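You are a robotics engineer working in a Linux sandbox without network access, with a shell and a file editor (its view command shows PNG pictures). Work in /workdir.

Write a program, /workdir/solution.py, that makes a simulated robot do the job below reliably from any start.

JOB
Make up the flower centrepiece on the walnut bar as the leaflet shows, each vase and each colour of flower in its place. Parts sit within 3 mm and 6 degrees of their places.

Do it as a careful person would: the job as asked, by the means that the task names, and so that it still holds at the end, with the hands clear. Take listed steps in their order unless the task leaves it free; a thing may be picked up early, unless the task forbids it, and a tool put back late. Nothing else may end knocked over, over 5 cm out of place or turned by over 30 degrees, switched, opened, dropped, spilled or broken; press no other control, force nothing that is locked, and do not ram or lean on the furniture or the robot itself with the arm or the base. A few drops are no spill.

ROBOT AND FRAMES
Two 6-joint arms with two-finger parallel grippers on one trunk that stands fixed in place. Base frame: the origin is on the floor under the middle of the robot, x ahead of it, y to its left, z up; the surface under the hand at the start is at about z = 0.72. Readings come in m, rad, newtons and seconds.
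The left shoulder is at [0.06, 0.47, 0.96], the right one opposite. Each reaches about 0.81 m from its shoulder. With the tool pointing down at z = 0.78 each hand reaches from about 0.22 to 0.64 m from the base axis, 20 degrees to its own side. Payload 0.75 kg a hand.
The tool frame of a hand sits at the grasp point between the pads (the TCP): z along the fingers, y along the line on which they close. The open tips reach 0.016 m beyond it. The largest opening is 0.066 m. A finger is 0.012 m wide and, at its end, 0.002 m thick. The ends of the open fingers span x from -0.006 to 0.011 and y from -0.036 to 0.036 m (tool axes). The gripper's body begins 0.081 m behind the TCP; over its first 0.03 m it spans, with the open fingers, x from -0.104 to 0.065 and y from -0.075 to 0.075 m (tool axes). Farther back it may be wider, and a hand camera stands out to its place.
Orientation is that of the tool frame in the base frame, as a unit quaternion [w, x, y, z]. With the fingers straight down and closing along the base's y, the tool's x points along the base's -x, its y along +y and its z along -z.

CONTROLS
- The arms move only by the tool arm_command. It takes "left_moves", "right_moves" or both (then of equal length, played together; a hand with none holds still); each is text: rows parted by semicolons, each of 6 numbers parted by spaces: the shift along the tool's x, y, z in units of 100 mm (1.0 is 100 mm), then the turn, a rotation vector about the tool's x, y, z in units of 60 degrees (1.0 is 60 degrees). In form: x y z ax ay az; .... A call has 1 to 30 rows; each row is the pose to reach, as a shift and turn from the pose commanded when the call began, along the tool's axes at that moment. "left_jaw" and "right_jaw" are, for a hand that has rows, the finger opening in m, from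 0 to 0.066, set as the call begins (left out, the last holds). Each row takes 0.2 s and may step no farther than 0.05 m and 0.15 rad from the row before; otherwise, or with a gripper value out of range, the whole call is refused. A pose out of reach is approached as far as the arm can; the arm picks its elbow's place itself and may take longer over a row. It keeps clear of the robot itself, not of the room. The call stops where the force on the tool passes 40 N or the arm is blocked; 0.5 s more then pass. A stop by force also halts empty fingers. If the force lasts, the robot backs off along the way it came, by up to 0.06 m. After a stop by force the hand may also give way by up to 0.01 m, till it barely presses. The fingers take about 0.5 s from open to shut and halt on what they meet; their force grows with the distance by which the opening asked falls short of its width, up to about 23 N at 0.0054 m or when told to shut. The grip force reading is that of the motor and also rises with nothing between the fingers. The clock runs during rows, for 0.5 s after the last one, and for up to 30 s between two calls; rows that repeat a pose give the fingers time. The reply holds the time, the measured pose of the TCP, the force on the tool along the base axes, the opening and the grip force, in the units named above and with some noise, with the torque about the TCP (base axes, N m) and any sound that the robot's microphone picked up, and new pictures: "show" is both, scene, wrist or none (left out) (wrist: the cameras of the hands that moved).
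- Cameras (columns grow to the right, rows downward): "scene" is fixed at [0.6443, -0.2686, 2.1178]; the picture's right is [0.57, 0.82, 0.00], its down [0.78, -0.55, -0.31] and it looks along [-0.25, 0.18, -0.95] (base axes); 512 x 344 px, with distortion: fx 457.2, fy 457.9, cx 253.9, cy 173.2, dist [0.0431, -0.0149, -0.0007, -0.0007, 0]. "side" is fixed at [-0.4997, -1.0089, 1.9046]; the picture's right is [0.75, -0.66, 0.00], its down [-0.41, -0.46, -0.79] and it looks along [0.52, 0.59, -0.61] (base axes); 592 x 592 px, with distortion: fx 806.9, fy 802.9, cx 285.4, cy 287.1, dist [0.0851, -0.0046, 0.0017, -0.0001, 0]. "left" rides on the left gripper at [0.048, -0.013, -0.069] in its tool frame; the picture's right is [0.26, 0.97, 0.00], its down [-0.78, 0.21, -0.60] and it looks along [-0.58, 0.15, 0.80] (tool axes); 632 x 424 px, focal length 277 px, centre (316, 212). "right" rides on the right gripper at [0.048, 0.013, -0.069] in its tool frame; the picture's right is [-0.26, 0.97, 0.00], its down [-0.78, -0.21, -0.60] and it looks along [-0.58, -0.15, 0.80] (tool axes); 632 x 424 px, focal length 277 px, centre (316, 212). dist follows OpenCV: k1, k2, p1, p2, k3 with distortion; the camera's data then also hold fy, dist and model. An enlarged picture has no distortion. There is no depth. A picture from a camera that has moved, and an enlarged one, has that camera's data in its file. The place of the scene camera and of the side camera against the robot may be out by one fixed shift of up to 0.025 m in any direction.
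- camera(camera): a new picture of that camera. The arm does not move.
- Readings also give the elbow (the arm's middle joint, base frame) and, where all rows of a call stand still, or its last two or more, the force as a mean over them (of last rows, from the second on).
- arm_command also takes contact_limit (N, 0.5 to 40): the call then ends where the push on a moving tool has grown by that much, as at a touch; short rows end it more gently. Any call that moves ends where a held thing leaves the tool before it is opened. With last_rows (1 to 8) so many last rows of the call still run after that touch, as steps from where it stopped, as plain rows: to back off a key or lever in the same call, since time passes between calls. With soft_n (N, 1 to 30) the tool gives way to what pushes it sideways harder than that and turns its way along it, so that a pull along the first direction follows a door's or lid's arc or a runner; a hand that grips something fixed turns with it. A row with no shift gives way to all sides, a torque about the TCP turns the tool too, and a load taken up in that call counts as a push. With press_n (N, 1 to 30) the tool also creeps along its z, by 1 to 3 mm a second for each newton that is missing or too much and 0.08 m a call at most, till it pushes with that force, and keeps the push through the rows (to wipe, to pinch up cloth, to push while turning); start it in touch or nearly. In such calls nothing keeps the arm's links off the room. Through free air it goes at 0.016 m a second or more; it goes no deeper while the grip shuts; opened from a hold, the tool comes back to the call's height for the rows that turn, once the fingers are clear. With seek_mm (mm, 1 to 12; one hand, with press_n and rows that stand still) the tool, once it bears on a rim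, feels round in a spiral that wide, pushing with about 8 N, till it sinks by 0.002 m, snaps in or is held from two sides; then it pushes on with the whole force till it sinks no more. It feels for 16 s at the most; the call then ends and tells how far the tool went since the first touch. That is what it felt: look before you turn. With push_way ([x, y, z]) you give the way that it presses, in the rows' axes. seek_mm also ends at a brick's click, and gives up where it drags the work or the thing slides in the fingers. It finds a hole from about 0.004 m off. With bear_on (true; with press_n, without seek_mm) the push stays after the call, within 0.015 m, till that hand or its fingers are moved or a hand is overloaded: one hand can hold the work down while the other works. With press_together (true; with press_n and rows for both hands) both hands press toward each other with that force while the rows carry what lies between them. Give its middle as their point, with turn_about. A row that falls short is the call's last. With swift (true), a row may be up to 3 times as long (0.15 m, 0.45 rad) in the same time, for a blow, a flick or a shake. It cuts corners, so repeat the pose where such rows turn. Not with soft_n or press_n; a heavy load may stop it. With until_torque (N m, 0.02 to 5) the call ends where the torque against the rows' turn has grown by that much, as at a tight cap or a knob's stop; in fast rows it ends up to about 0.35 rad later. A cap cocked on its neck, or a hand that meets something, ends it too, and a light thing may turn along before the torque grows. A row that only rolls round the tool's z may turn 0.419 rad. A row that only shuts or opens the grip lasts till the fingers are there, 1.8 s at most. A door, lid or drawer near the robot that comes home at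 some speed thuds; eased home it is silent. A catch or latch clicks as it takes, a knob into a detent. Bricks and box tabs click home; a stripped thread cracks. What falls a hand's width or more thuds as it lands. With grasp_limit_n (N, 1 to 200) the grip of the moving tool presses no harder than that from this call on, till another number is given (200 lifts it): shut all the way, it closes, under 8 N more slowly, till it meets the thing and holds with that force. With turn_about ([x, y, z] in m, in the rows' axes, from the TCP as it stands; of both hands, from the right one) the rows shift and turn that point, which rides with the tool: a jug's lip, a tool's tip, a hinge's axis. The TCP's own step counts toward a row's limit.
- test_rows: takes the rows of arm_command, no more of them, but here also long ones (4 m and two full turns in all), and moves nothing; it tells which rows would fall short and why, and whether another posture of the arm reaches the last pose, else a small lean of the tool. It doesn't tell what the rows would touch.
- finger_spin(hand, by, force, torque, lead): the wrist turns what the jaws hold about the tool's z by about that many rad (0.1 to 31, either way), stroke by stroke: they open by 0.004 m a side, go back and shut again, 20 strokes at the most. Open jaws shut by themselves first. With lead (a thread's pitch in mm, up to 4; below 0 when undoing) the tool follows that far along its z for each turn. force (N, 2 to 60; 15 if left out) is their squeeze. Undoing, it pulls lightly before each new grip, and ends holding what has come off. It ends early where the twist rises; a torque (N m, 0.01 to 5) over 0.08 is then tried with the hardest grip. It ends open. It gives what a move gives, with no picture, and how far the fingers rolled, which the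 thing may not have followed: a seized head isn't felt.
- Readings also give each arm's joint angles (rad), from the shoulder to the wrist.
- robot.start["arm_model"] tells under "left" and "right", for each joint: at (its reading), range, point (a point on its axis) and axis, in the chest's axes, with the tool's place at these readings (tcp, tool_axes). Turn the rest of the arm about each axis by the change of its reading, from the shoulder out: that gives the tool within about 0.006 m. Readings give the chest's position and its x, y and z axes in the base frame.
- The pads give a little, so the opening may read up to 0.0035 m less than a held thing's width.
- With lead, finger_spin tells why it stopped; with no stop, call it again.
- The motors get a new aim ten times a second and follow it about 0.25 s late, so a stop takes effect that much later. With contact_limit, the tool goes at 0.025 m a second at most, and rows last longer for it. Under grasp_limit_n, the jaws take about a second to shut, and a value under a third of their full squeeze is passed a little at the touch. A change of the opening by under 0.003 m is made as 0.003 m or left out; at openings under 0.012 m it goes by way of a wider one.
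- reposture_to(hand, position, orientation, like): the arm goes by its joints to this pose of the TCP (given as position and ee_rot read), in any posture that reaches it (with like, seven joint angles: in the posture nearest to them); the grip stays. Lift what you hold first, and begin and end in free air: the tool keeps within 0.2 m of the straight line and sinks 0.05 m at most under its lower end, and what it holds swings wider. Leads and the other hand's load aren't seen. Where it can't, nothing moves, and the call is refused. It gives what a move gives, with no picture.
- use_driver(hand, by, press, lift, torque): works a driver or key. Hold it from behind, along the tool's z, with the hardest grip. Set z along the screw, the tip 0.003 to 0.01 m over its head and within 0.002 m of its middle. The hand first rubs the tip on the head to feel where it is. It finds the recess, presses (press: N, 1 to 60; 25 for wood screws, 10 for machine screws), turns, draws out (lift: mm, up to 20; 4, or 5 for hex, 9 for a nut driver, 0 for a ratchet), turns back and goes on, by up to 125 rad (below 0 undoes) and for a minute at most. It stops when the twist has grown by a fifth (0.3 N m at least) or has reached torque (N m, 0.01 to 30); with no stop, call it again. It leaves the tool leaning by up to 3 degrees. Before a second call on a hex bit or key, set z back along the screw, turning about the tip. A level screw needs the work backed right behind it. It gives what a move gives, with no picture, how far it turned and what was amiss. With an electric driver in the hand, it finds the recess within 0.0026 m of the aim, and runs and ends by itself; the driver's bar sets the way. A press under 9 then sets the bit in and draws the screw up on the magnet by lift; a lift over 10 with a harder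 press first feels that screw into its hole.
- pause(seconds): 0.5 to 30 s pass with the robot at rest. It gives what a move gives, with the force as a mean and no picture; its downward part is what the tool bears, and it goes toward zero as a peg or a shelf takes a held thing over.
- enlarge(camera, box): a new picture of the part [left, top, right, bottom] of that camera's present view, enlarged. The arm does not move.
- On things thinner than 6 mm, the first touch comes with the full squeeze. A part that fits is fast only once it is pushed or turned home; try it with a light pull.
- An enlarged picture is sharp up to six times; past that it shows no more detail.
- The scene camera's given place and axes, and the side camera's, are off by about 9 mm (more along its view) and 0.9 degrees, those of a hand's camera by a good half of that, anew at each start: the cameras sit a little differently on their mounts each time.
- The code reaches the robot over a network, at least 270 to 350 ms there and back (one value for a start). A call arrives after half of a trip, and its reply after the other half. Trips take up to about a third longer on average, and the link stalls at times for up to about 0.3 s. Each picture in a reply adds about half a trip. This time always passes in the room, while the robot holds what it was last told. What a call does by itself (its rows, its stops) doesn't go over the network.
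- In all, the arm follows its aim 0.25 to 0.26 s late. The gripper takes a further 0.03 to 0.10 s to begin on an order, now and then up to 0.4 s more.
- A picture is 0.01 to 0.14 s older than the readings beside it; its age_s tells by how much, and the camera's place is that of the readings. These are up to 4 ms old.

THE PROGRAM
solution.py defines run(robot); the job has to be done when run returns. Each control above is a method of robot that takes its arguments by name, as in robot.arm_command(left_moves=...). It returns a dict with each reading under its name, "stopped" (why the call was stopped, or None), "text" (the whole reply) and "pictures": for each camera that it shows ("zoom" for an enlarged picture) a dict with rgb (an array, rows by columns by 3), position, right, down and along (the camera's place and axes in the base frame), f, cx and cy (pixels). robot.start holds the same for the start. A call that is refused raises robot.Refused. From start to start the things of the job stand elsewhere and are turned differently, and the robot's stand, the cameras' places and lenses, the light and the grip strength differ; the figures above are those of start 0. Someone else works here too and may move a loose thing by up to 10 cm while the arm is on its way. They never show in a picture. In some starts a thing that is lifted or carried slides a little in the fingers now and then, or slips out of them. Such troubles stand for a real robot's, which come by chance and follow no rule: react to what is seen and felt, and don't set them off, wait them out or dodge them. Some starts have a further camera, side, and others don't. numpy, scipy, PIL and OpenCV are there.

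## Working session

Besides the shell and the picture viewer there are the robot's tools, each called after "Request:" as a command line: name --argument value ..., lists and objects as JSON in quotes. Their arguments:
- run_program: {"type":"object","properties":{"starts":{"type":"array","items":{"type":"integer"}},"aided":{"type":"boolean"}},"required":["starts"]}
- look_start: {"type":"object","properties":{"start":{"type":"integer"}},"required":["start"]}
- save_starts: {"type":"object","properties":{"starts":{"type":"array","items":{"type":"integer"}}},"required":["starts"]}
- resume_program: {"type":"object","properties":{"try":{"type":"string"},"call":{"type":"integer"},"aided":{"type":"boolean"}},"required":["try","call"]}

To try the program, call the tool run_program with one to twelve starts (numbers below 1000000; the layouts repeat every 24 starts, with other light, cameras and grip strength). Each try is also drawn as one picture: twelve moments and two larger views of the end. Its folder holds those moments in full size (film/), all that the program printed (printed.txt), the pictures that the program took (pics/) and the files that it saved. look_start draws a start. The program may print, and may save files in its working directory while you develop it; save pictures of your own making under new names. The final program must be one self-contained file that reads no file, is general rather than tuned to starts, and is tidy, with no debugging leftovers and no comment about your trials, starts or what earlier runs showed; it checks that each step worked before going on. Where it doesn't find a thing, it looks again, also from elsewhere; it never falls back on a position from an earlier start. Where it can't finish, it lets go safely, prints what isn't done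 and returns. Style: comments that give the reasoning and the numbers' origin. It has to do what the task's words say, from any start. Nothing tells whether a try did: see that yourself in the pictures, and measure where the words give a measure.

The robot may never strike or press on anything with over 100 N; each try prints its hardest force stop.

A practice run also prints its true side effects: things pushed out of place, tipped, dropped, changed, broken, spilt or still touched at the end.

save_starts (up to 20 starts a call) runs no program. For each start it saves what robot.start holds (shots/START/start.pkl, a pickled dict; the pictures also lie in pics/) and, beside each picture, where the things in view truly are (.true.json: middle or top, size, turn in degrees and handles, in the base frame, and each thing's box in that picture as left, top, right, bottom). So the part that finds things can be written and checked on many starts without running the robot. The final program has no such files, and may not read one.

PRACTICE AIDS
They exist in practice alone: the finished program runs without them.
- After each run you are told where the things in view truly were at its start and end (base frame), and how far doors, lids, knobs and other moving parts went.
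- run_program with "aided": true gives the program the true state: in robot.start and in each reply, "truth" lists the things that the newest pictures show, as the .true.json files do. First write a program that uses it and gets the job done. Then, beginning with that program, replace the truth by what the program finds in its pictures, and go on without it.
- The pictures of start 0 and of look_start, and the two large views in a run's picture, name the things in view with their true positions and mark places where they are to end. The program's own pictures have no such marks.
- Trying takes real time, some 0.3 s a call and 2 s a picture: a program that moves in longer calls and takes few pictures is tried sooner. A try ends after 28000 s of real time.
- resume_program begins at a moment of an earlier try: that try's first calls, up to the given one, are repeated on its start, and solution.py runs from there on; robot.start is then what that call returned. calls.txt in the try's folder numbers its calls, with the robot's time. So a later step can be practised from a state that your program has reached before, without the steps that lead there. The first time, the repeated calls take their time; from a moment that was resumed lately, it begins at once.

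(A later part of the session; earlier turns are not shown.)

```bash
cd /workdir; cat src/e_parts.py src/f_calib.py
```

```text
# Each kind of part as fitted to pictures from two sides: its radius, its height, the radius of
# its mouth, and the height of the chamfer round its foot.
SHAPES = {"tall": (0.013, 0.105, 0.009, 0.0), "short": (0.013, 0.075, 0.009, 0.0),
          "cup": (0.023, 0.0347, 0.0202, 0.0017), "tealight": (0.0191, 0.0162, 0.0, 0.0),
          "flower": (0.002, 0.134, 0.0, 0.0)}
HEAD_RADIUS, HEAD_HEIGHT = 0.021, 0.014
HEART_RADIUS, HEART_HEIGHT = 0.0057, 0.130
BLOCK_TOP, BLOCK_FLOOR = TABLE + 0.040, TABLE + 0.008  # the flowers' block and the bottom of its holes
# The leaflet's steps: the kind of part, its colour, and the sockets that it goes to.
STEPS = [("tall", None, (1, 3, 5)), ("short", None, (0, 2, 4, 6)), ("cup", None, (7, 8, 9)),
         ("tealight", None, (7, 8, 9)), ("flower", "red", (3, 1, 5)), ("flower", "yellow", (0, 6)),
         ("flower", "white", (2, 4))]


def missing(parts):
    """The kinds and colours of which the leaflet needs more than these parts."""
    have = collections.Counter((part.kind, part.colour) for part in parts)
    return [(kind, colour) for kind, colour, places in STEPS if have[kind, colour] < len(places)]


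def cylinder_distance(points, foot, axis, radius, low, high):
    along = (points - foot) @ axis
    out = np.sqrt(np.maximum(np.sum((points - foot) ** 2, -1) - along ** 2, 0)) - radius
    beyond = np.maximum(low - along, along - high)
    return np.hypot(np.maximum(out, 0), np.maximum(beyond, 0)) + np.minimum(np.maximum(out, beyond), 0)


class Part:
    """A vase, cup, tealight or flower: a cylinder from its foot along its axis."""

    def __init__(self, kind, foot, axis=UP, colour=None):
        self.kind, self.colour, self.name = kind, colour, object()
        self.foot, self.axis = np.array(foot, float), np.array(axis, float)
        self.radius, self.height, self.mouth, self.chamfer = SHAPES[kind]
        self.sunk = 0.0  # how much of its lower end is out of sight in a hole
        self.place = None  # the socket that it stands in or over, once it is put there
        self.seated = False  # whether it was seen to sit there as it should
        self.lost = False  # whether it has turned out not to be where it is noted
        self.stray = False  # whether it has fallen, so that only the hands can measure it

    @property
    def top(self):
        return self.foot + self.height * self.axis

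    @property
    def middle(self):
        return self.foot + self.height / 2 * self.axis

    def way_out(self):
        """The shift that takes it out of its hole, or off what it lies on."""
        return (self.sunk + 0.013) * (self.axis if self.sunk else UP)

    def at(self, foot, axis):
        other = copy.copy(self)
        other.foot, other.axis = foot, axis
        return other

    def tipped(self, angles, height):
        """Tipped by two small angles about the point at that height of its axis."""
        axis = unit(self.axis + frame_about(self.axis)[:, :2] @ angles)
        return self.at(self.foot + (self.axis - axis) * height, axis)

    def moved(self, x):
        """Shifted by x[:3], and tipped about its middle by x[3:5]."""
        return self.at(self.foot + x[:3], self.axis).tipped(x[3:5], self.height / 2)

    def distance(self, points):
        d = cylinder_distance(points, self.foot, self.axis, self.radius, 0, self.height)
        if self.kind == "flower":
            d = np.minimum(d, cylinder_distance(points, self.foot, self.axis, HEAD_RADIUS,
                                                self.height - HEAD_HEIGHT, self.height))
        return d

    def outline(self, eye):
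        flower = self.kind == "flower"
        offset = eye - self.foot
        rise = offset @ self.axis
        toward = unit(offset - rise * self.axis)
        side, away = np.cross(self.axis, toward), max(offset @ toward, 1e-4)
        cos, above = min(self.radius / away, 1.0), (rise - self.height) / away
        heights = np.arange(0.003, self.height - (0.019 if flower else 0.002), 0.002)
        shown = (heights > self.sunk + 0.002) & (cos < 0.7)
        if flower:
            shown &= self.height - HEAD_HEIGHT - heights > above * HEAD_RADIUS
        pieces = []
        for sign in (1, -1):
            out = cos * toward + sign * np.sqrt(1 - cos ** 2) * side
            pieces.append((self.foot + self.radius * out + heights[:, None] * self.axis, self.axis, out, int(flower), shown))
        if flower:  # the stem's round end, and the heart, a ball flattened to 0.68
            for height, radius, flat, count in ((self.radius, self.radius, 1.0, 12), (HEART_HEIGHT, HEART_RADIUS, 0.68, 44)):
                squash = np.eye(3) + (flat - 1) * np.outer(self.axis, self.axis)
                up = unit(np.cross(np.linalg.solve(squash, offset - height * self.axis), side))
                out = ring(count) @ np.array([side, up, 0 * up])
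                along = ring(count) @ np.array([up, -side, 0 * up]) @ squash
                if flat == 1:
                    shown = (out @ up < 0) & (self.sunk == 0)
                else:  # from low down the petals cover its lower half
                    shown = (above > 0.6) | (above > 0.15) & (out @ up > 0.3)
                pieces.append((self.foot + height * self.axis + radius * out @ squash, along, out, int(flat == 1), shown))
            return Outline(pieces)
        out = ring(int(self.radius / 0.0004)) @ np.array([toward, side, self.axis])
        along, near = np.cross(self.axis, out), out @ toward > cos + 0.15
        pieces.append((self.foot + self.radius * out + self.chamfer * self.axis, along, out,
                       0, (near | (rise < 0)) & (self.sunk == 0)))
        vase = self.kind in ("tall", "short")  # whose top does not stand out against its near side
        pieces.append((self.top + (self.radius - 0.0002) * out - 0.0002 * self.axis, along, out,
                       0, ~near | (above > 0.2 and not vase) if above > 0 else near))
        if vase:
            pieces.append((self.top + self.mouth * out, along, out, 0, above > 0.3))
        elif self.kind == "cup":  # its rounded rim ends inside 0.9 mm down, and it has a seam 8.4 mm down
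            pieces.append((self.top + self.mouth * out - 0.0009 * self.axis, along, out,
                           0, (out @ toward < -0.4) & (above > 0.15)))
            pieces.append((self.top + self.radius * out - 0.0084 * self.axis, along, out, 0, out @ toward > cos + 0.35))
        return Outline(pieces)


class Box:
    def __init__(self, middle, axes, half):
        self.middle, self.axes, self.half = np.array(middle), axes, np.array(half)

    def distance(self, points):
        return box_distance(points, self.middle, self.axes, self.half)

    def corners(self):
        return self.middle + grid([-1, 1], [-1, 1], [-1, 1]) * self.half @ self.axes.T


# The gripper behind its fingers, in tool axes (middle, half size), measured in the other hand's
# pictures: the fingers' rail, the camera, the bracket on the other side, and the wrist.
HAND_BOXES = [([0.0025, 0, -0.087], [0.0225, 0.075, 0.019]), ([0.050, 0, -0.083], [0.015, 0.027, 0.020]),
              ([-0.06, 0, -0.112], [0.06, 0.025, 0.026]), ([0, 0, -0.17], [0.035, 0.04, 0.065])]
FINGER_TIP, FINGER_MIDDLE = 0.016, 0.0035  # where the fingers end along z, and where they lie along x


def finger_section(back):
    """Half the width and the thickness of a finger, that far back from its tip."""
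    return np.minimum(0.005 + 0.42 * back, 0.031), np.minimum(0.002 + 0.39 * back, 0.026)


class Hand:
    """A gripper as something that stands in the way."""

    def __init__(self, tcp, axes, width, margin=0.0, boxes=HAND_BOXES):
        self.tcp, self.axes, self.width, self.margin, self.boxes = tcp, axes, width, margin, boxes

    def distance(self, points):
        p = (points - self.tcp) @ self.axes
        back, y = FINGER_TIP - p[..., 2], abs(p[..., 1]) - self.width / 2
        half, thick = finger_section(back)
        x = abs(p[..., 0] - FINGER_MIDDLE)
        d = np.max([-back, back - 0.084, -y, 0.93 * (y - thick), 0.93 * (x - half)], 0)
        for middle, size in self.boxes:
            d = np.minimum(d, box_distance(p, middle, np.eye(3), size) - self.margin)
        return d


def hand_points(width):
    """Points over the gripper's surface in tool axes, closest together near the finger tips."""
    points = []
    for back in (0, 0.004, 0.008, 0.013, 0.019, 0.026, 0.034, 0.043, 0.053, 0.063, 0.073, 0.083):
        half, thick = finger_section(back)
        section = grid(FINGER_MIDDLE + np.linspace(-half, half, 3 if back < 0.02 else 5),
                       [width / 2, width / 2 + thick], [FINGER_TIP - back])
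        points += [section, section * [1, -1, 1]]
    for middle, size in HAND_BOXES:
        cells = grid(*[np.linspace(-1, 1, int(2 * s / 0.02) + 2) for s in size])
        points.append(middle + cells[abs(cells).max(1) == 1] * size)
    return np.vstack(points)


def nearest(solids, points):
    return np.min([solid.distance(points) for solid in solids], 0)


def shadow(eye, solids, margin=0.002):
    """A test for points that the solids hide from the eye."""
    def hidden(points):
        ray, middle = eye - points, points.mean(0)
        steps = np.minimum(np.arange(0.002, 0.45, 0.004), norm(ray)[:, None] - 0.02)
        probes = points[:, None] + unit(ray)[:, None] * steps[..., None]
        line, spread = np.linspace(middle, eye, 40), norm(points - middle).max() + 0.012
        near = [solid for solid in solids if solid.distance(line).min() < spread]
        return nearest(near, probes).min(1) < margin if near else np.zeros(len(points), bool)
    return hidden


def finger_mask(view, margin):
    """The pixels of a hand's picture that its own fingers cover."""
    mask = np.zeros(view.rgb.shape[:2], np.uint8)
    tcp, axes = view.arm.pose(view.joints + view.arm.calibration[:6])
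    for sign in (1, -1):
        points = hand_points(view.width)[:200]
        points = tcp + points[(points[:, 1] * sign > 0) & (points[:, 2] > -0.06)] @ axes.T
        pixels = view.project(points[(points - view.eye) @ view.axes[:, 2] > 0.004])
        hull = cv2.convexHull(np.clip(pixels, -5000, 5000).astype(np.int32))
        cv2.fillConvexPoly(mask, hull, 1)
        cv2.polylines(mask, [hull], True, 1, 2 * margin)
    return mask > 0


# -------------------------------------------------------------------------------- calibration

CAMERA_IN_TOOL = np.array([0.048, 0, -0.069])
FREE_CAMERA = firm([0.03] * 3 + [0.1] * 3)  # a prior that leaves a camera's pose to the picture


def camera_ahead(arm, q):
    """Where the hand's camera would be in these postures, and which way it would look."""
    tcp, axes = arm.pose(q)
    return tcp + axes @ (CAMERA_IN_TOOL - [0, 0.013 * arm.out, 0]), axes @ unit(np.array([-0.58, 0.15 * arm.out, 0.80]))


def calibration_postures(arm, bar, count):
    """Postures high over everything from which the bar is in full view, as unlike as possible.

    The first looks straight at the bar with the fingers down, which is the easiest to recognise.
    """
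    chance = np.random.default_rng(0)
    tcp = bar.top + chance.uniform([-0.36, -0.3, 0.185], [0.0, 0.3, 0.30], (6000, 3))
    bearing = np.arctan2(*(bar.top - tcp).T[1::-1])
    axes = tool_axes(bearing + chance.uniform(-1.3, 1.3, 6000), chance.uniform(-0.45, 0.65, 6000))
    q = arm.solve(tcp, axes @ turn(0, chance.uniform(-0.4, 0.4, 6000)))
    eye, ahead = camera_ahead(arm, q)
    off_centre = angle_between(bar.top - eye, ahead)
    # The fingers cover the far half of the picture, so the bar has to lie on the near side.
    near_side = np.einsum("ni,nij->nj", unit(bar.top - eye), arm.pose(q)[1])[:, 0] > -0.5
    good = (arm.room(q) > 0.1) & (off_centre < 0.55) & near_side & (norm(bar.top - eye) < 0.42)
    good &= (abs(q[:, 3]) < 1.3) & (abs(q[:, 5]) < 2.0) & (arm.pose(q)[0][:, 1] * arm.out > -0.15)
    q, ease = q[good], (off_centre + angle_between(axes[..., 2], -UP) + 2 * norm(bar.top - eye))[good]
    chosen = [q[ease.argmin()]]
    while len(chosen) < count:
        chosen.append(q[np.min([norm((q - c) * [3, 2, 1.5, 1, 1.5, 0.7]) for c in chosen], 0).argmax()])
    route = chosen[:1]
    rest = chosen[1:]
    while rest:
        route.append(rest.pop(int(np.argmin([norm(c - route[-1]) for c in rest]))))
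    return route


class Calibration:
    """Both arms' calibrations (15 numbers each) and the bar's place (3), fitted to pictures of the bar."""

    def __init__(self, arms, bar):
        self.arms, self.first_guess = arms, bar
        self.x, self.sights = np.zeros(33), []

    @property
    def bar(self):
        return self.first_guess.moved(self.x[30:])

    def add(self, view, hidden=None):
        """Match the bar with the camera's pose left free, and keep the picture if that works."""
        bar, mask = self.bar, finger_mask(view, 14)
        covered = mask.astype(np.float32)
        for search in (False, True):
            start = view.nudged(first_aim(view, bar, mask)) if search else view
            sight = Sight(lambda x: (start.nudged(x), bar), range(6),
                          hidden or (lambda points: sample(covered, start.project(points)) > 0))
            x, _ = fit([sight], FREE_CAMERA, (8, 6, 4, 3, 2, 2))
            agreed, shown = sight.agreement(x)
            note("lock", view.arm.side, search, agreed, shown, x)  #DBG
            if agreed > max(120, 0.68 * shown):
                own = 15 * self.arms.index(view.arm) + np.arange(15)
                sight.model = lambda x: (view.at(*view.placed(x[own])), self.first_guess.moved(x[30:]))
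                sight.unknowns = list(own) + [30, 31, 32]
                self.sights.append(sight)
                self.adjust((0, 0))
                return True
        return False

    def adjust(self, reaches):
        prior = firm(np.r_[CALIBRATION_SPREAD, CALIBRATION_SPREAD, 0.02, 0.02, 0.03])
        self.x, _ = fit(self.sights, prior, reaches, self.x)
        for i, arm in enumerate(self.arms):
            arm.calibration = self.x[15 * i:15 * i + 15]

    def settle(self):
        """Match all pictures anew; returns the bar's true place."""
        self.adjust((0, 2, 2))
        agreed, shown = np.sum([sight.agreement(self.x) for sight in self.sights], 0)
        note("calibrated", agreed, shown, np.median(abs(np.concatenate([s.misses(self.x) for s in self.sights]))), (1000 * self.x).round())  #DBG
        if agreed < 0.6 * shown:
            raise Setback("the pictures of the bar do not agree")
        return self.bar

    def from_above(self):
        """Show the bar to each hand from postures that are safe while nothing else is known."""
        for arm in self.arms:
            kept = 0
            for q in calibration_postures(arm, self.bar, 9):
                arm.follow(arm.swing(arm.q, q, count=int(abs(q - arm.q).max() / 0.15) + 3))
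                kept += self.add(arm.look())
            arm.follow(arm.swing(arm.q, arm.parked()))
            if kept < 6:
                raise Setback("too few pictures of the bar to calibrate on")
        return self.settle()
```

```bash
cd /workdir; cat src/g_survey.py src/h_plan.py
```

```text
# ------------------------------------------------------------------------- the view from above

def workplace(bar, step):
    """The xs and ys of the table round the bar: as far as the arms reach, and a margin."""
    return bar.top[0] + np.arange(-0.37, 0.33, step), bar.top[1] + np.arange(-0.62, 0.62, step)


class SceneCamera:
    def __init__(self, robot):
        self.robot = robot
        self.correction = np.zeros(6)

    def look(self, point=None, size=None):
        if point is None:
            self.whole = View(self.robot.camera(camera="scene")["pictures"]["scene"])
            return self.whole.nudged(self.correction)
        box = self.whole.nudged(self.correction).box_around(point, size)
        return View(self.robot.enlarge(camera="scene", box=box)["pictures"]["zoom"]).nudged(self.correction)

    def calibrate(self, bar):
        """Find the camera's pose from the bar, whose place the hands have measured."""
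        seen = spot_bar(self.look(), bar.filled)
        if seen is None:
            raise Setback("the scene camera does not see the bar")
        view = self.look(seen.top, 0.34)
        sight = Sight(lambda x: (view.nudged(x), bar), range(6))
        shift = np.r_[bar.top - seen.top, 0, 0, 0]
        x, _ = fit([sight], firm([0.02] * 3 + [0.012] * 3), (12, 8, 6, 4, 3, 2, 2), shift)
        agreed, shown = sight.agreement(x)
        note("scene camera", agreed, shown, x)  #DBG
        if agreed < 0.55 * shown:
            raise Setback("the bar is not where the hands saw it")
        self.correction = np.r_[self.correction[:3] + x[:3],
                                to_rotvec(from_rotvec(x[3:]) @ from_rotvec(self.correction[3:]))]

    def overview(self, bar, around=None):
        """Enlarged pictures joined into one that looks straight down, a millimetre to the pixel.

        It is sharp round the given points, or else all over.
        """
        whole = self.look()
        xs, ys = workplace(bar, 0.001)
        coarse, open_ = whole.plan(xs, ys, TABLE)
        joined = coarse.copy()
        cells = grid(xs[::20], ys[::20], [TABLE])
        wanted = open_[::20, ::20].ravel() & (np.sum(((cells - bar.top)[:, :2] / [0.29, 0.56]) ** 4, 1) < 1)
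        if around is not None:
            wanted &= norm(cells[:, None] - [on_level(whole, point, TABLE) for point in around]).min(1) < 0.04
        pixels = whole.project(cells)
        for _ in range(9):
            if wanted.sum() < (25 if around is None else 3):
                break
            box = whole.box_around(cells[len(cells) // 2], 0.42)
            half = (np.array(box[2:]) - box[:2]) / 2 - 3
            covers = np.all(abs(pixels[wanted] - pixels[::3, None]) < half, -1)
            # Cover the outermost cells first, so that no slivers are left over.
            weight = 1 + 50 * np.sum((cells[wanted] - cells[wanted].mean(0)) ** 2, -1)
            tile, inside = self.look(cells[::3][(covers @ weight).argmax()], 0.42).plan(xs, ys, TABLE)
            gain = coarse[inside].mean(0) / tile[inside].mean(0)  # each picture has its own exposure
            joined[inside] = tile[inside] * gain
            wanted &= ~inside[::20, ::20].ravel()
        f = (whole.eye[2] - TABLE) / 0.001
        corner = (whole.eye[:2] - [xs[0], ys[0]]) / 0.001 + 0.5
        return View({"rgb": joined, "position": whole.eye, "right": [0, 1, 0], "down": [1, 0, 0],
                     "along": [0, 0, -1], "f": f, "cx": corner[1], "cy": corner[0]})


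def colours(view, local=True):
    """Lightness, greenness and blueness of each pixel as logarithms, less those of the table: of
    all of it, or of that round about, as its sheen changes from place to place."""
    r, g, b = np.moveaxis(np.log(view.smooth + 8), -1, 0)
    image = np.dstack([g, g - r, b - r])
    wood = image[::4, ::4].reshape(-1, 3)
    wood = wood[(wood[:, 2] < -0.25) & (wood[:, 1] < 0) & (wood[:, 0] > np.median(wood[:, 0]) - 0.3)]
    image -= np.median(wood, 0)
    small, sheen = image[::4, ::4], np.zeros(3, np.float32)
    for most in (0.6, 0.3) * local:
        wood = np.all(abs(small - sheen) < [most + 0.1, 0.2, most], -1).astype(np.float32)
        weight = cv2.GaussianBlur(wood, (0, 0), 9)[..., None] + 0.02
        sheen = cv2.GaussianBlur(small * wood[..., None], (0, 0), 9) / weight
    return image - cv2.resize(sheen, image.shape[1::-1]) if local else image


def round_things(view, xs, ys, z, radii):
    """Where the picture has rings of these radii on the level z: (score, centre), best first."""
    picture, inside = view.plan(xs, ys, z, np.log(view.smooth + 20))
    gx, gy = (cv2.Sobel(picture, cv2.CV_32F, *order) / 8 for order in ((0, 1), (1, 0)))
    size = np.sum(gx ** 2 + gy ** 2, -1) + 0.02 ** 2
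    # Doubling the edges' angle makes it the same for light on dark and for dark on light.
    doubled = np.sum(gx ** 2 - gy ** 2, -1) / size, np.sum(2 * gx * gy, -1) / size
    x, y = np.mgrid[-27:28, -27:28] * (xs[1] - xs[0])
    band = sum(np.exp(-0.5 * ((np.hypot(x, y) - r) / 0.0006) ** 2) / r for r in radii)
    angle = 2 * np.arctan2(y, x)
    score = sum(cv2.filter2D(image * inside, -1, band * wave / band.sum())
                for image, wave in zip(doubled, (np.cos(angle), np.sin(angle))))
    peaks = np.argwhere((score == cv2.dilate(score, np.ones((15, 15)))) & (score > 0.3))
    return sorted(((score[i, j], np.array([xs[i], ys[j], z])) for i, j in peaks), key=lambda p: -p[0])


def colour_round(view, image, centre, radii, percentile=50):
    points = np.vstack([centre + r * ring(24) for r in radii])
    return np.percentile(sample(image, view.project(points)), percentile, 0)


def on_level(view, point, z):
    """The point on the level z that lies behind or before this one in the picture."""
    return view.eye + (point - view.eye) * (z - view.eye[2]) / (point[2] - view.eye[2])


def spot_parts(view, bar, block, leaflet, known):
    """The upright parts besides the known ones, by the rings on their tops and by their colours.

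    The limits lie midway between what the parts and what all else show in such pictures.
    """
    xs, ys = workplace(bar, 0.001)
    image = colours(view)
    found = []
    for score, centre in round_things(view, xs, ys, TABLE + 0.09, (0.009, 0.0128)):
        low, high = colour_round(view, image, centre, np.arange(0.002, 0.013, 0.002), [10, 90])
        if score > 0.7 and high[0] - low[0] > 0.5 and high[0] > -0.25 and high[2] > 0.25:
            found.append((score + 1, "short" if high[1] > 0.5 else "tall", None, centre))
    for score, centre in round_things(view, xs, ys, BLOCK_FLOOR + 0.132, (HEART_RADIUS + 0.0005,)):
        heart, petals = (colour_round(view, image, centre, r) for r in ([0.003], [0.011, 0.014]))
        colour = "red" if petals[1] < -0.9 else "white" if petals[2] > 0.2 else "yellow" if petals[2] < -0.95 else None
        in_block = block and block.distance(centre - 0.11 * UP) < 0.005
        if score > 0.48 and heart[2] < -0.4 and -0.3 < heart[1] < 0.7 and heart[0] > -0.8 and in_block and colour:
            found.append((score + 1, "flower", colour, centre))
    # A cup's inner ring passes for a tealight and the other way round, but with a lower score.
    for kind in ("cup", "tealight"):
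        radius, height = SHAPES[kind][:2]
        for score, centre in round_things(view, xs, ys, TABLE + height, (radius - 0.0002,)):
            light, green, _ = colour_round(view, image, centre, [0.006, 0.012])
            if score > 0.7 and abs(green) < 0.5 and (light > 0 or kind == "cup"):
                found.append((score, kind, None, centre))
    parts = list(known)
    for score, kind, colour, centre in sorted(found, key=lambda f: -f[0]):
        floor = BLOCK_FLOOR if kind == "flower" else TABLE
        height = SHAPES[kind][1]
        part = Part(kind, on_level(view, centre, floor + height) - height * UP, colour=colour)
        part.sunk = BLOCK_TOP - BLOCK_FLOOR if kind == "flower" else 0.0
        apart = all(norm(on_level(view, other.top, centre[2]) - centre) > 0.018 for other in parts)
        if apart and (kind, colour) in missing(parts) and on_open_table(part.foot, bar, leaflet, part.radius - 0.005):
            parts.append(part)
    return parts[len(known):]


def on_open_table(points, bar, leaflet, margin):
    """Whether points lie clear of the bar and of the leaflet, whose drawings show parts too."""
    clear = bar.distance(points * [1, 1, 0] + (TABLE + 0.015) * UP) > margin
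    if leaflet:  # its lower edge is 0.078 before the middle of its box
        along = (points - leaflet.middle) @ leaflet.axes[:, 1]
        behind = (points - leaflet.middle) @ np.cross(leaflet.axes[:, 1], UP) + 0.078
        clear &= (abs(along) > leaflet.half[1]) | (behind < -margin)
    return clear


def spot_strays(view, part, bar, things):
    """Where the picture has patches of a part's colour that none of the known things explains, as
    points just over the table, those first that are nearest in size."""
    light, green, blue = np.moveaxis(colours(view), -1, 0)
    if part.colour == "red":
        patches = green < -0.8
    elif part.kind == "short":
        patches = (green > 0.35) & (blue > np.maximum(0.7, 0.9 * green))
    elif part.kind == "cup" or part.colour == "yellow":
        patches = (blue < -0.5) & (abs(green) < 0.4) & (light > -0.4)
    else:
        patches = (blue > 0.25) & (abs(green) < 0.35) & (light > -0.5)
    patches = patches.astype(np.uint8)
    for thing in things:
        if isinstance(thing, Part) or isinstance(thing, Box) and thing.middle[2] > BLOCK_TOP:
            points = part_points(thing) if isinstance(thing, Part) else thing.corners()
            hull = cv2.convexHull(np.clip(view.project(points), -5000, 5000).astype(np.int32))
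            cv2.fillConvexPoly(patches, hull, 0)
            cv2.polylines(patches, [hull], True, 0, 7)
    patches = cv2.morphologyEx(cv2.morphologyEx(patches, cv2.MORPH_CLOSE, np.ones((7, 7))), cv2.MORPH_OPEN, np.ones((5, 5)))
    size = 0.001 if part.kind == "flower" else 2 * part.radius * max(part.height, part.radius)
    found = []
    for stats, pixel in list(zip(*cv2.connectedComponentsWithStats(patches)[2:]))[1:]:
        point = on_level(view, view.eye + view.axes @ np.r_[(pixel - view.centre) / view.focal, 1], TABLE + 0.015)
        misfit = abs(np.log(stats[cv2.CC_STAT_AREA] / view.scale(point) ** 2 / size))
        if misfit < 1.8 and 0.22 < point[0] < bar.top[0] + 0.25 and abs(point[1] - bar.top[1]) < 0.58:
            found.append((misfit, point))
    return [point for _, point in sorted(found, key=lambda f: f[0])]


def spot_block(view, bar):
    """The green block that holds the flowers, as a box round all that is green."""
    xs, ys = workplace(bar, 0.002)
    picture, inside = view.plan(xs, ys, BLOCK_TOP, colours(view, local=False))
    green = (picture[..., 1] > 0.6) & (picture[..., 2] < 0.9 * picture[..., 1]) & inside
    green = cv2.morphologyEx(green.astype(np.uint8), cv2.MORPH_OPEN, np.ones((4, 4)))
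    green = cv2.morphologyEx(green, cv2.MORPH_CLOSE, np.ones((21, 21)))
    count, labels, stats, _ = cv2.connectedComponentsWithStats(green)
    if count < 2 or stats[1:, cv2.CC_STAT_AREA].max() < 1500:
        return None
    cells = np.argwhere(labels == 1 + stats[1:, cv2.CC_STAT_AREA].argmax())
    middle, size, angle = cv2.minAreaRect(cells.astype(np.float32))
    return Box([xs[0] + 0.002 * middle[0], ys[0] + 0.002 * middle[1], (TABLE + BLOCK_TOP) / 2],
               turn(2, np.radians(angle)), [0.001 * size[0], 0.001 * size[1], (BLOCK_TOP - TABLE) / 2])


def spot_leaflet(view, bar):
    """The leaflet behind the bar, by its lower edge: 0.505 wide, 0.205 high, leaning by 31 degrees."""
    xs, ys = bar.top[0] + np.arange(-0.1, 0.33, 0.002), workplace(bar, 0.002)[1]
    picture, _ = view.plan(xs, ys, TABLE, colours(view, local=False))
    paper = ((picture[..., 2] > 0.15) & (abs(picture[..., 1]) < 0.4)).astype(np.float32)
    step = np.roll(paper, -2, 0) - np.maximum(np.roll(paper, 2, 0), np.roll(paper, 8, 0))
    best = (0.4, None)
    for yaw in np.radians(np.arange(-30, 30.1, 0.5)):
        kernel = np.zeros((255, 255), np.float32)
        np.add.at(kernel, tuple(np.round(127 + np.arange(-126, 127)[:, None] * turn(2, yaw)[:2, 1]).astype(int).T), 1 / 253)
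        # Of two edges that are as good, the nearer one is the leaflet and the other the sill.
        score = cv2.filter2D(step, -1, kernel, borderType=cv2.BORDER_CONSTANT) - 0.001 * np.arange(len(xs))[:, None]
        row, column = np.unravel_index(score.argmax(), score.shape)
        if score.max() > best[0]:
            axes = turn(2, yaw) @ turn(1, np.radians(31))
            best = (score.max(), Box([xs[row], ys[column], TABLE] + axes @ [0.03, 0, 0.1025], axes, [0.03, 0.258, 0.105]))
    return best[1]


# ------------------------------------------------------------------------------------ planning

SOCKET_DEPTH = 0.018  # for vases and cups alike
RECESS_DEPTH = 0.0075  # of a cup, for its tealight
BORE_DEPTH = 0.0625  # of a vase, for its flower
# How deep each kind is lowered into its hole before it is let go; the rest it slides by itself.
LOWERED = {"tall": 0.014, "short": 0.014, "cup": 0.011, "tealight": 0.004, "flower": BORE_DEPTH}
# A leaning part dips into its hole by radius x lean, about 1.5 mm, and the rim then centres it.
LEAN = {"tall": 0.11, "short": 0.11, "cup": 0.075, "tealight": 0.07, "flower": 0.0}
# A stem has a round end and 5 mm of play in its vase, so a flower always comes to lean on the rim:
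# by 3 degrees if its foot is 1.7 mm toward that side, by 9 if that has slid to the other wall, as
# it does after any knock.  So it is let go leaning a little, just short of the floor and the rim.
STEM_PLAY, FLOWER_LEAN, STEM_AT_RIM = 0.0047, 0.03, 0.0035
BACK_OFF = 0.055  # the fingers come and go along their own axis from this far

# For each kind, the ways to hold it: the height over its foot, its thickness there, how far that
# point lies beyond the TCP (low parts are taken with the very tips), and the pitches of the hand in
# degrees (at the last one the camera nearly touches).  A tealight is held so high that the tips'
# lowest corners end level with the cup's rim.  A flower is held by its stem or by its head.
GRASPS = {"tall": [(0.088, 0.026, 0.004, (0, 15, 30, 45, 55, 65, 75)), (0.068, 0.026, 0.004, (30, 45, 55, 65, 75))],
          "short": [(0.062, 0.026, 0.006, (0, 15, 30, 45, 55, 65, 72)), (0.066, 0.026, 0.010, (56, 62, 68, 74))],
          "cup": [(0.028, 0.046, 0.009, (0, 15, 30, 40, 48, 56))],
          "tealight": [(0.0135, 0.038, 0.010, (0,)), (0.0148, 0.038, 0.010, (15,)), (0.0158, 0.038, 0.010, (30, 40, 50))],
          "flower": [(height, 0.004, 0.006, (50, 62, 74)) for height in (0.088, 0.055)]
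          + [(0.126, 0.040, 0.004, (0, 20, 35, 50)), (0.126, 0.040, 0.009, (62, 72, 80))]}


class Limb:
    def __init__(self, start, end):
        self.start, self.way = start, end - start

    def distance(self, points):
        share = np.clip((points - self.start) @ self.way / (self.way @ self.way), 0, 1)
        return norm(points - self.start - share[..., None] * self.way) - 0.045


def arm_solids(arm, q=None, width=None):
    """An arm as the other one has to avoid it; the margin is for what the boxes leave out."""
    q = arm.q if q is None else q
    elbow, wrist, _, _ = links(q)
    return [Hand(*arm.pose(q), arm.width if width is None else width, 0.012),
            Limb(arm.shoulder, arm.shoulder + elbow), Limb(arm.shoulder + elbow, arm.shoulder + wrist)]


def part_points(part):
    """Points over a part's surface."""
    across = frame_about(part.axis)
    rings = [(part.radius, h) for h in np.linspace(0, part.height, int(part.height / 0.015) + 2)]
    if part.kind == "flower":
        rings += [(HEAD_RADIUS, part.height), (HEAD_RADIUS, part.height - HEAD_HEIGHT)]
    return np.vstack([part.foot + h * part.axis + r * ring(12) @ across.T for r, h in rings])


def clearance(arm, postures, width, solids, load=None, floor=TABLE):
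    """The least gap in each posture between the solids or the table and the hand, the forearm and
    a load (points in tool axes).  The gripper's body is known less well than its tips."""
    points = hand_points(width)
    doubt, tips = 0.03 * norm(points), np.flatnonzero(points[:, 2] > 0)
    if load is not None:
        points, doubt = np.vstack([points, load]), np.r_[doubt, np.zeros(len(load))]
    elbow, wrist, tcp, axes = links(postures)
    share = np.linspace(0, 1, 7)[:, None]
    points = arm.shoulder + np.concatenate([tcp[:, None] + points @ np.swapaxes(axes, 1, 2),
                                            wrist[:, None] + share * (elbow - wrist)[:, None]], 1)
    doubt = np.r_[doubt, np.full(7, 0.05)]
    points[:, tips, 2] += 0.004  # it does no harm if the tips brush what is under them
    gap = (points[..., 2] - floor - doubt).min(1)
    for solid in solids:
        # The whole gripper lies within 0.17 of a point 0.11 behind the TCP.
        near = solid.distance(arm.shoulder + tcp - 0.11 * axes[..., 2]) < 0.24 + 0.2 * isinstance(solid, (Hand, Limb))
        if near.any():
            gap[near] = np.minimum(gap[near], (solid.distance(points[near]) - doubt).min(1))
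    return gap


class Grasp:
    """How an arm holds a part; the heading is free at each end, as all parts are round."""

    def __init__(self, arm, kind, height, thickness, beyond, pitch):
        self.arm, self.height, self.thickness, self.pitch = arm, height, thickness, pitch
        self.name = (arm.side, height, pitch)
        self.axis = UP @ tool_axes(0, np.radians(pitch))  # the part's axis and foot in tool axes
        self.pads = np.array([FINGER_MIDDLE, 0, beyond])  # the point between the pads that holds it
        self.foot = self.pads - height * self.axis
        self.worth = 1 - 0.0017 * pitch - 20 * (beyond - 0.004)  # steep and deep grips are firmest
        self.by_stem = thickness < 0.01
        self.opening = thickness + (0.020 if self.by_stem else 0.014)
        # Fingers that leave a tealight must not come to grip the cup under it.
        self.release = thickness + (0.015 if self.by_stem or kind == "tealight" else 0.008)

    def pose(self, foot, heading, axis=UP):
        """The hand's pose that puts the part there, with the fingers toward the heading."""
        axes = frame_about(self.axis).T
        axes = frame_about(axis) @ turn(2, heading + np.pi / 2 - np.arctan2(axes[1, 1], axes[0, 1])) @ axes
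        return foot - axes @ self.foot, axes

    def solids(self, part, heading):
        """The arm as it will be when it has left the part there, and when it has backed off."""
        tcp, axes = self.pose(part.foot, heading, part.axis)
        return [solid for back in (0, BACK_OFF)
                for solid in arm_solids(self.arm, self.arm.solve(tcp - back * axes[:, 2], axes), self.release)]

    def best_heading(self, part, width, solids, lean=0.0, facing=None):
        """The heading for taking or leaving the part where it is, and its merit (below 0: no way).

        The hand must be clear at the part, backed off from it, and with the part raised out of
        its hole; with a lean, also while the part leans outward by that much over the hole.
        Headings along facing, or against it, are preferred.
        """
        arm, headings = self.arm, np.radians(np.arange(-180, 180, 4))
        tcp, axes = self.pose(part.foot, headings, part.axis)
        back, rise = -BACK_OFF * axes[..., 2], part.way_out()
        stages = [(tcp + shift, axes) for shift in (0, 0.4 * back, back, rise / 2, rise)]
        if lean:
            leaning = unit(UP + lean * unit((part.foot - arm.shoulder) * [1, 1, 0]))
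            stages += [self.pose(part.foot + shift, headings, leaning) for shift in (rise / 3, rise)]
        q = np.array([arm.solve(*stage) for stage in stages])
        room = np.where(abs(q - q[0]).max((0, 2)) < 1.0, arm.room(q).min(0), -1)
        gap = np.where(room > 0, 1.0, -1.0)
        # The way up from the backed-off place matters under the heads of flowers.
        upward = [arm.solve(tcp + back + height * UP, axes) for height in (0.025, 0.05)]
        for stage, postures in enumerate(list(q) + upward):
            open_ = gap > 0
            if open_.any():
                shut = 3 <= stage < len(q)
                gap[open_] = np.minimum(gap[open_], clearance(arm, postures[open_], self.thickness if shut else width,
                                                              solids + [part] * (self.by_stem and not shut)))
        merit = np.minimum(gap / 0.007, 1.0) - 0.1 + 0.2 * np.minimum(gap / 0.02, 1.0)
        ease = (0.5 + 0.5 * np.minimum(room / 0.35, 1)) * (1 - 0.03 * abs(q[0, :, 5]))
        if facing is not None:
            ease *= 1 - 0.5 * np.sin(headings - facing) ** 2
        merit = np.where(merit > 0, merit * ease, -1)
        return merit.max(), headings[merit.argmax()]


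def grasps_for(arm, kind):
    return [Grasp(arm, kind, *where, pitch) for *where, pitches in GRASPS[kind] for pitch in pitches]
```

```bash
cd /workdir; cat src/i_table.py
```

```text
# ------------------------------------------------------------------- moving about and measuring

# The share of a part's outline that agreed, the part as measured, and the doubt left of its tilt.
Measured = collections.namedtuple("Measured", "share part doubt")


def better(*measurements):
    return max(measurements, key=lambda measured: measured.share)


class Workplace:
    """What is known of the table, and the ways of moving over it and of looking at it."""

    def __init__(self, robot):
        self.robot = robot
        self.arms = [Arm(robot, "left"), Arm(robot, "right")]
        self.camera = SceneCamera(robot)
        self.bar = self.block = self.leaflet = None
        self.parts = []
        self.missed = []  # parts that a hand did not find where the scene camera had seen them
        self.setbacks, self.chance = 0, np.random.default_rng(0)
        # The platform that the arms stand on, with the 0.02 that the robot keeps from it.
        self.bounds = [Box([-0.1, 0, 0.79], np.eye(3), [0.3, 0.62, 0.065])]

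    def other(self, arm):
        return self.arms[1 - self.arms.index(arm)]

    def things(self, *without):
        for arm in self.arms:
            if arm.held:
                arm.carried()
        names = [getattr(thing, "name", thing) for thing in without]
        return [t for t in [self.bar, self.block, self.leaflet] + self.parts + self.bounds
                if t and getattr(t, "name", t) not in names]

    def seat(self, kind, index):
        """A part of that kind as it will stand at that socket."""
        floor = self.bar.socket(index) - SOCKET_DEPTH * UP
        depth, under = {"tealight": (RECESS_DEPTH, "cup"),
                        "flower": (BORE_DEPTH, "tall" if index % 2 else "short")}.get(kind, (SOCKET_DEPTH, None))
        part = Part(kind, floor + (SHAPES[under][1] - depth if under else 0) * UP)
        part.sunk, part.place = depth, index
        if kind == "flower":  # tall ones lean back and short ones forward, which leaves room for the fingers
            part.axis = unit(UP + (1 if index % 2 else -1) * FLOWER_LEAN * self.bar.axes[:, 1])
        return part

    def set_bar(self, bar):
        """Note a new place of the bar, and of all that rides on it."""
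        placed = [part for part in self.parts if part.place is not None]
        for part in placed:
            part.foot = part.foot + bar.socket(part.place) - self.bar.socket(part.place)
        self.bar, bar.filled = bar, tuple(part.place for part in placed)

    def park(self, *arms):
        for arm in arms:
            if abs(arm.q - arm.parked()).max() > 0.1:
                self.travel(arm, arm.parked())
            if not arm.aim_known:
                arm.settle_at(arm.parked())

    def way(self, arm, goal, width):
        """Up, across and down again, no higher than it takes to pass everything by 0.015.

        Returns the postures and by how much the worst of them is clearer than it has to be.
        """
        solids, other = self.things(arm.held), arm_solids(self.other(arm))
        load = part_points(arm.held.at(arm.grasp.foot, arm.grasp.axis)) if arm.held else None
        ends = clearance(arm, np.array([arm.q, goal]), width, solids, load)
        best = (-np.inf, None)
        for height in np.arange(0.78, 1.18, 0.03):
            up, down = arm.raised(arm.q, height), arm.raised(goal, height)[::-1]
            across = arm.swing(up[-1], down[0], count=int(abs(up[-1] - down[0]).max() / 0.1) + 4)
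            path = np.vstack([up, across, down])
            wanted = np.r_[np.full(len(up), min(ends[0] - 0.002, 0.004)), np.full(len(across), 0.015),
                           np.full(len(down), min(ends[1] - 0.002, 0.006))]
            apart = clearance(arm, path, width, other, load, floor=0.0)
            spare = min((clearance(arm, path, width, solids, load) - wanted).min(),
                        apart.min() - min(apart[0] - 0.001, 0.008), (arm.room(path).min() + 0.14) / 5)
            if abs(np.diff(path, axis=0)).max() < 0.9 and spare > best[0]:
                best = (spare, list(path[1:]) + [goal])
            if best[0] >= 0:
                break
        note("way", arm.side, height, best[0])  #DBG
        return best

    def travel(self, arm, goal, jaw=None):
        """Go to a posture; the other arm is sent home first if it is in the way and has nothing."""
        width = arm.width if jaw is None else max(jaw, arm.width)
        spare, path = self.way(arm, goal, width)
        other = self.other(arm)
        if spare < 0 and not other.held and abs(other.q - other.parked()).max() > 0.1:
            room, out_of_the_way = self.way(other, other.parked(), other.width)
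            if room > max(spare, -0.008):
                other.follow(out_of_the_way)
                spare, path = self.way(arm, goal, width)
        if spare < -0.008:
            raise Setback("no clear way for the %s arm" % arm.side)
        arm.follow(path, jaw=jaw)

    def watch(self, arm, targets, bearing, slope, coming=()):
        """Bring this arm's camera to where it sees the target points, if it can be along that
        bearing (or against it) and looking down by that slope.  It also keeps clear of the solids
        that are coming.  After setbacks, chance has a say, so that it looks from elsewhere."""
        solids = self.things() + arm_solids(self.other(arm))
        middle = targets.mean(0)
        bearings, slopes, distance, short = grid(np.radians(np.arange(-110, 111, 10)), np.radians([20, 28, 36, 46, 56]),
                                                 [0.17, 0.21, 0.26, 0.33, 0.42], np.radians([10, 22])).T
        bearings = bearings + np.arctan2(*(middle - arm.shoulder)[1::-1])
        ray = np.stack([np.cos(bearings) * np.cos(slopes), np.sin(bearings) * np.cos(slopes), -np.sin(slopes)], 1)
        # The camera looks 36 degrees ahead of the fingers; the target is to lie short of its axis.
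        axes = tool_axes(bearings, np.radians(90 - 36) - slopes + short)
        q = arm.solve(middle - distance[:, None] * ray - axes @ CAMERA_IN_TOOL, axes)
        eye, ahead = camera_ahead(arm, q)
        outside = np.mean(angle_between(targets - eye[:, None], ahead[:, None]) > 0.72, 1)
        merit = (abs(np.cos(bearings - bearing)) - 1.5 * distance - abs(slopes - slope) + np.minimum(arm.room(q), 0.2)
                 - 0.04 * abs(q - arm.q).max(1) - 2 * outside + 0.07 * min(self.setbacks, 3) * self.chance.normal(size=len(q)))
        good = []
        for i in np.argsort(-merit):
            if len(good) > 5 and merit[i] < sorted(good)[-6][0]:
                break
            if arm.room(q[i]) > 0.03 and clearance(arm, q[i:i + 1], JAW_MAX, solids + list(coming))[0] > 0.02:
                hidden = shadow(eye[i], solids + [Hand(*arm.pose(q[i]), JAW_MAX, boxes=[])], -0.001)(targets)
                good.append((merit[i] - 2 * hidden.mean(), i))
        for score, i in sorted(good, reverse=True)[:12]:
            spare, path = self.way(arm, q[i], JAW_MAX)
            if spare > -0.003:
                note("watch", arm.side, score, distance[i], np.degrees([bearings[i] - bearing, slopes[i]]))  #DBG
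                arm.follow(path, jaw=JAW_MAX)
                return arm.look()
        raise Setback("the %s hand finds no place to look from" % arm.side)

    def hidden_from(self, view, thing):
        """A test for the points of a thing that others cover in this picture."""
        hands = []
        if view.arm:
            hands = [Hand(*view.arm.pose(view.joints + view.arm.calibration[:6]), view.width, boxes=[]),
                     Hand(*self.other(view.arm).pose(), self.other(view.arm).width)]
        return shadow(view.eye, self.things(thing) + hands, 0.001)

    def search(self, views, groups, shifts, possible=None, coarse=False):
        """Of groups of parts, each tried at all the shifts, the one that lies best along the edges.

        The groups hold the same parts in different poses; what covers them is taken from the first,
        unless the search is coarse.  possible(part, shifts) may rule some out.
        """
        scores = np.zeros((len(groups), len(shifts)))
        for view in views:
            directions = edge_directions(view, max(1.0, (0.0018 if coarse else 0.0006) * view.scale(groups[0][0].middle)))
            keeps = [coarse or ~self.hidden_from(view, part)(part.outline(view.eye).points) for part in groups[0]]
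            for row, group in zip(scores, groups):
                for part, keep in zip(group, keeps):
                    row += edge_scores(view, directions, part.outline(view.eye), keep, shifts)
        if possible:
            scores[~np.array([possible(group[0], shifts) for group in groups])] = -np.inf
        group, shift = np.unravel_index(scores.argmax(), scores.shape)
        return [part.at(part.foot + shifts[shift], part.axis) for part in groups[group]]

    def search_tips(self, views, part, height, most, shifts, possible=None):
        """The best of a part's poses when it is tipped by up to most about that height, and shifted."""
        step = 0.0022 / max(height, part.height - height, part.radius)
        steps = step * np.arange(-int(most / step), int(most / step) + 1)
        tips = sorted((tip for tip in grid(steps, steps) if norm(tip) <= most), key=norm)
        return self.search(views, [[part.tipped(tip, height)] for tip in tips], shifts, possible)[0]

    def align(self, views, socket, but):
        """Fit the bar's place and the cameras' poses to the bar and to the vases and cups near a
        socket, but for one part.  Returns the views as corrected."""
        snap("align", self, but, views, socket)  #DBG
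        bar = self.bar
        models = [(bar, bar.moved)]
        for near in self.parts:
            if near.seated and near.mouth and near is not but and norm(SOCKETS[near.place] - SOCKETS[socket]) < 0.06:
                models.append((near, lambda x, p=near: p.at(
                    p.foot + bar.moved(x).socket(p.place) - bar.socket(p.place), p.axis)))
        owns = 3 + np.arange(6 * len(views)).reshape(-1, 6)
        sights = [Sight(lambda x, v=view, k=own, m=model: (v.nudged(x[k]), m(x[:3])), [0, 1, 2, *own],
                        self.hidden_from(view, thing)) for thing, model in models for view, own in zip(views, owns)]
        prior = block_diag(firm([0.0012, 0.0012, 0.003]), *[view.firmness for view in views])
        agreed, shown, x, information = fit_near_or_far(sights, prior)
        note("align", agreed, shown, (1000 * x[:3]).round(1), (1000 * x[3:].reshape(-1, 6)[:, :3]).round(1).tolist())  #DBG
        if shown > 60 and agreed < 0.4 * shown:
            raise Setback("the bar is not where it was")
        self.set_bar(bar.moved(x[:3]))
        views = [view.nudged(x[own]) for view, own in zip(views, owns)]
        for view, own in zip(views, owns):  # the edges' own bias of about 0.2 mm remains
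            view.firmness = np.linalg.inv(np.linalg.inv(information[np.ix_(own, own)]) + np.diag([2e-4 ** 2] * 3 + [0] * 3))
        return views

    def measure(self, part, views, spread, reaches=NEAR):
        """Fit a part to pictures; spread is that of its shift and tip."""
        snap("measure", self, part, views, spread, reaches)  #DBG
        owns = 5 + np.arange(6 * len(views)).reshape(-1, 6)
        sights = [Sight(lambda x, v=view, k=own: (v.nudged(x[k]), part.moved(x[:5])), [0, 1, 2, 3, 4, *own],
                        self.hidden_from(view, part)) for view, own in zip(views, owns)]
        x, information = fit(sights, block_diag(firm(spread), *[view.firmness for view in views]), reaches)
        agreed, shown = np.transpose([sight.agreement(x) for sight in sights])
        # A pose that suits one picture only is wrong, however much of the part that one shows.
        share = min(agreed.sum() / max(shown.sum(), 30), np.min((agreed + 6) / (shown + 6)) + 0.1)
        doubt = np.sqrt(np.linalg.eigvalsh(np.linalg.inv(information)[3:5, 3:5])[-1])
        note("measure", part.kind, np.stack([agreed, shown], 1).tolist(), (1000 * x[:5]).round(1), "%.2f %.3f" % (share, doubt))  #DBG
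        _S['last'] = sights, x, agreed, shown  #DBG
        return Measured(share, part.moved(x[:5]), doubt)
```

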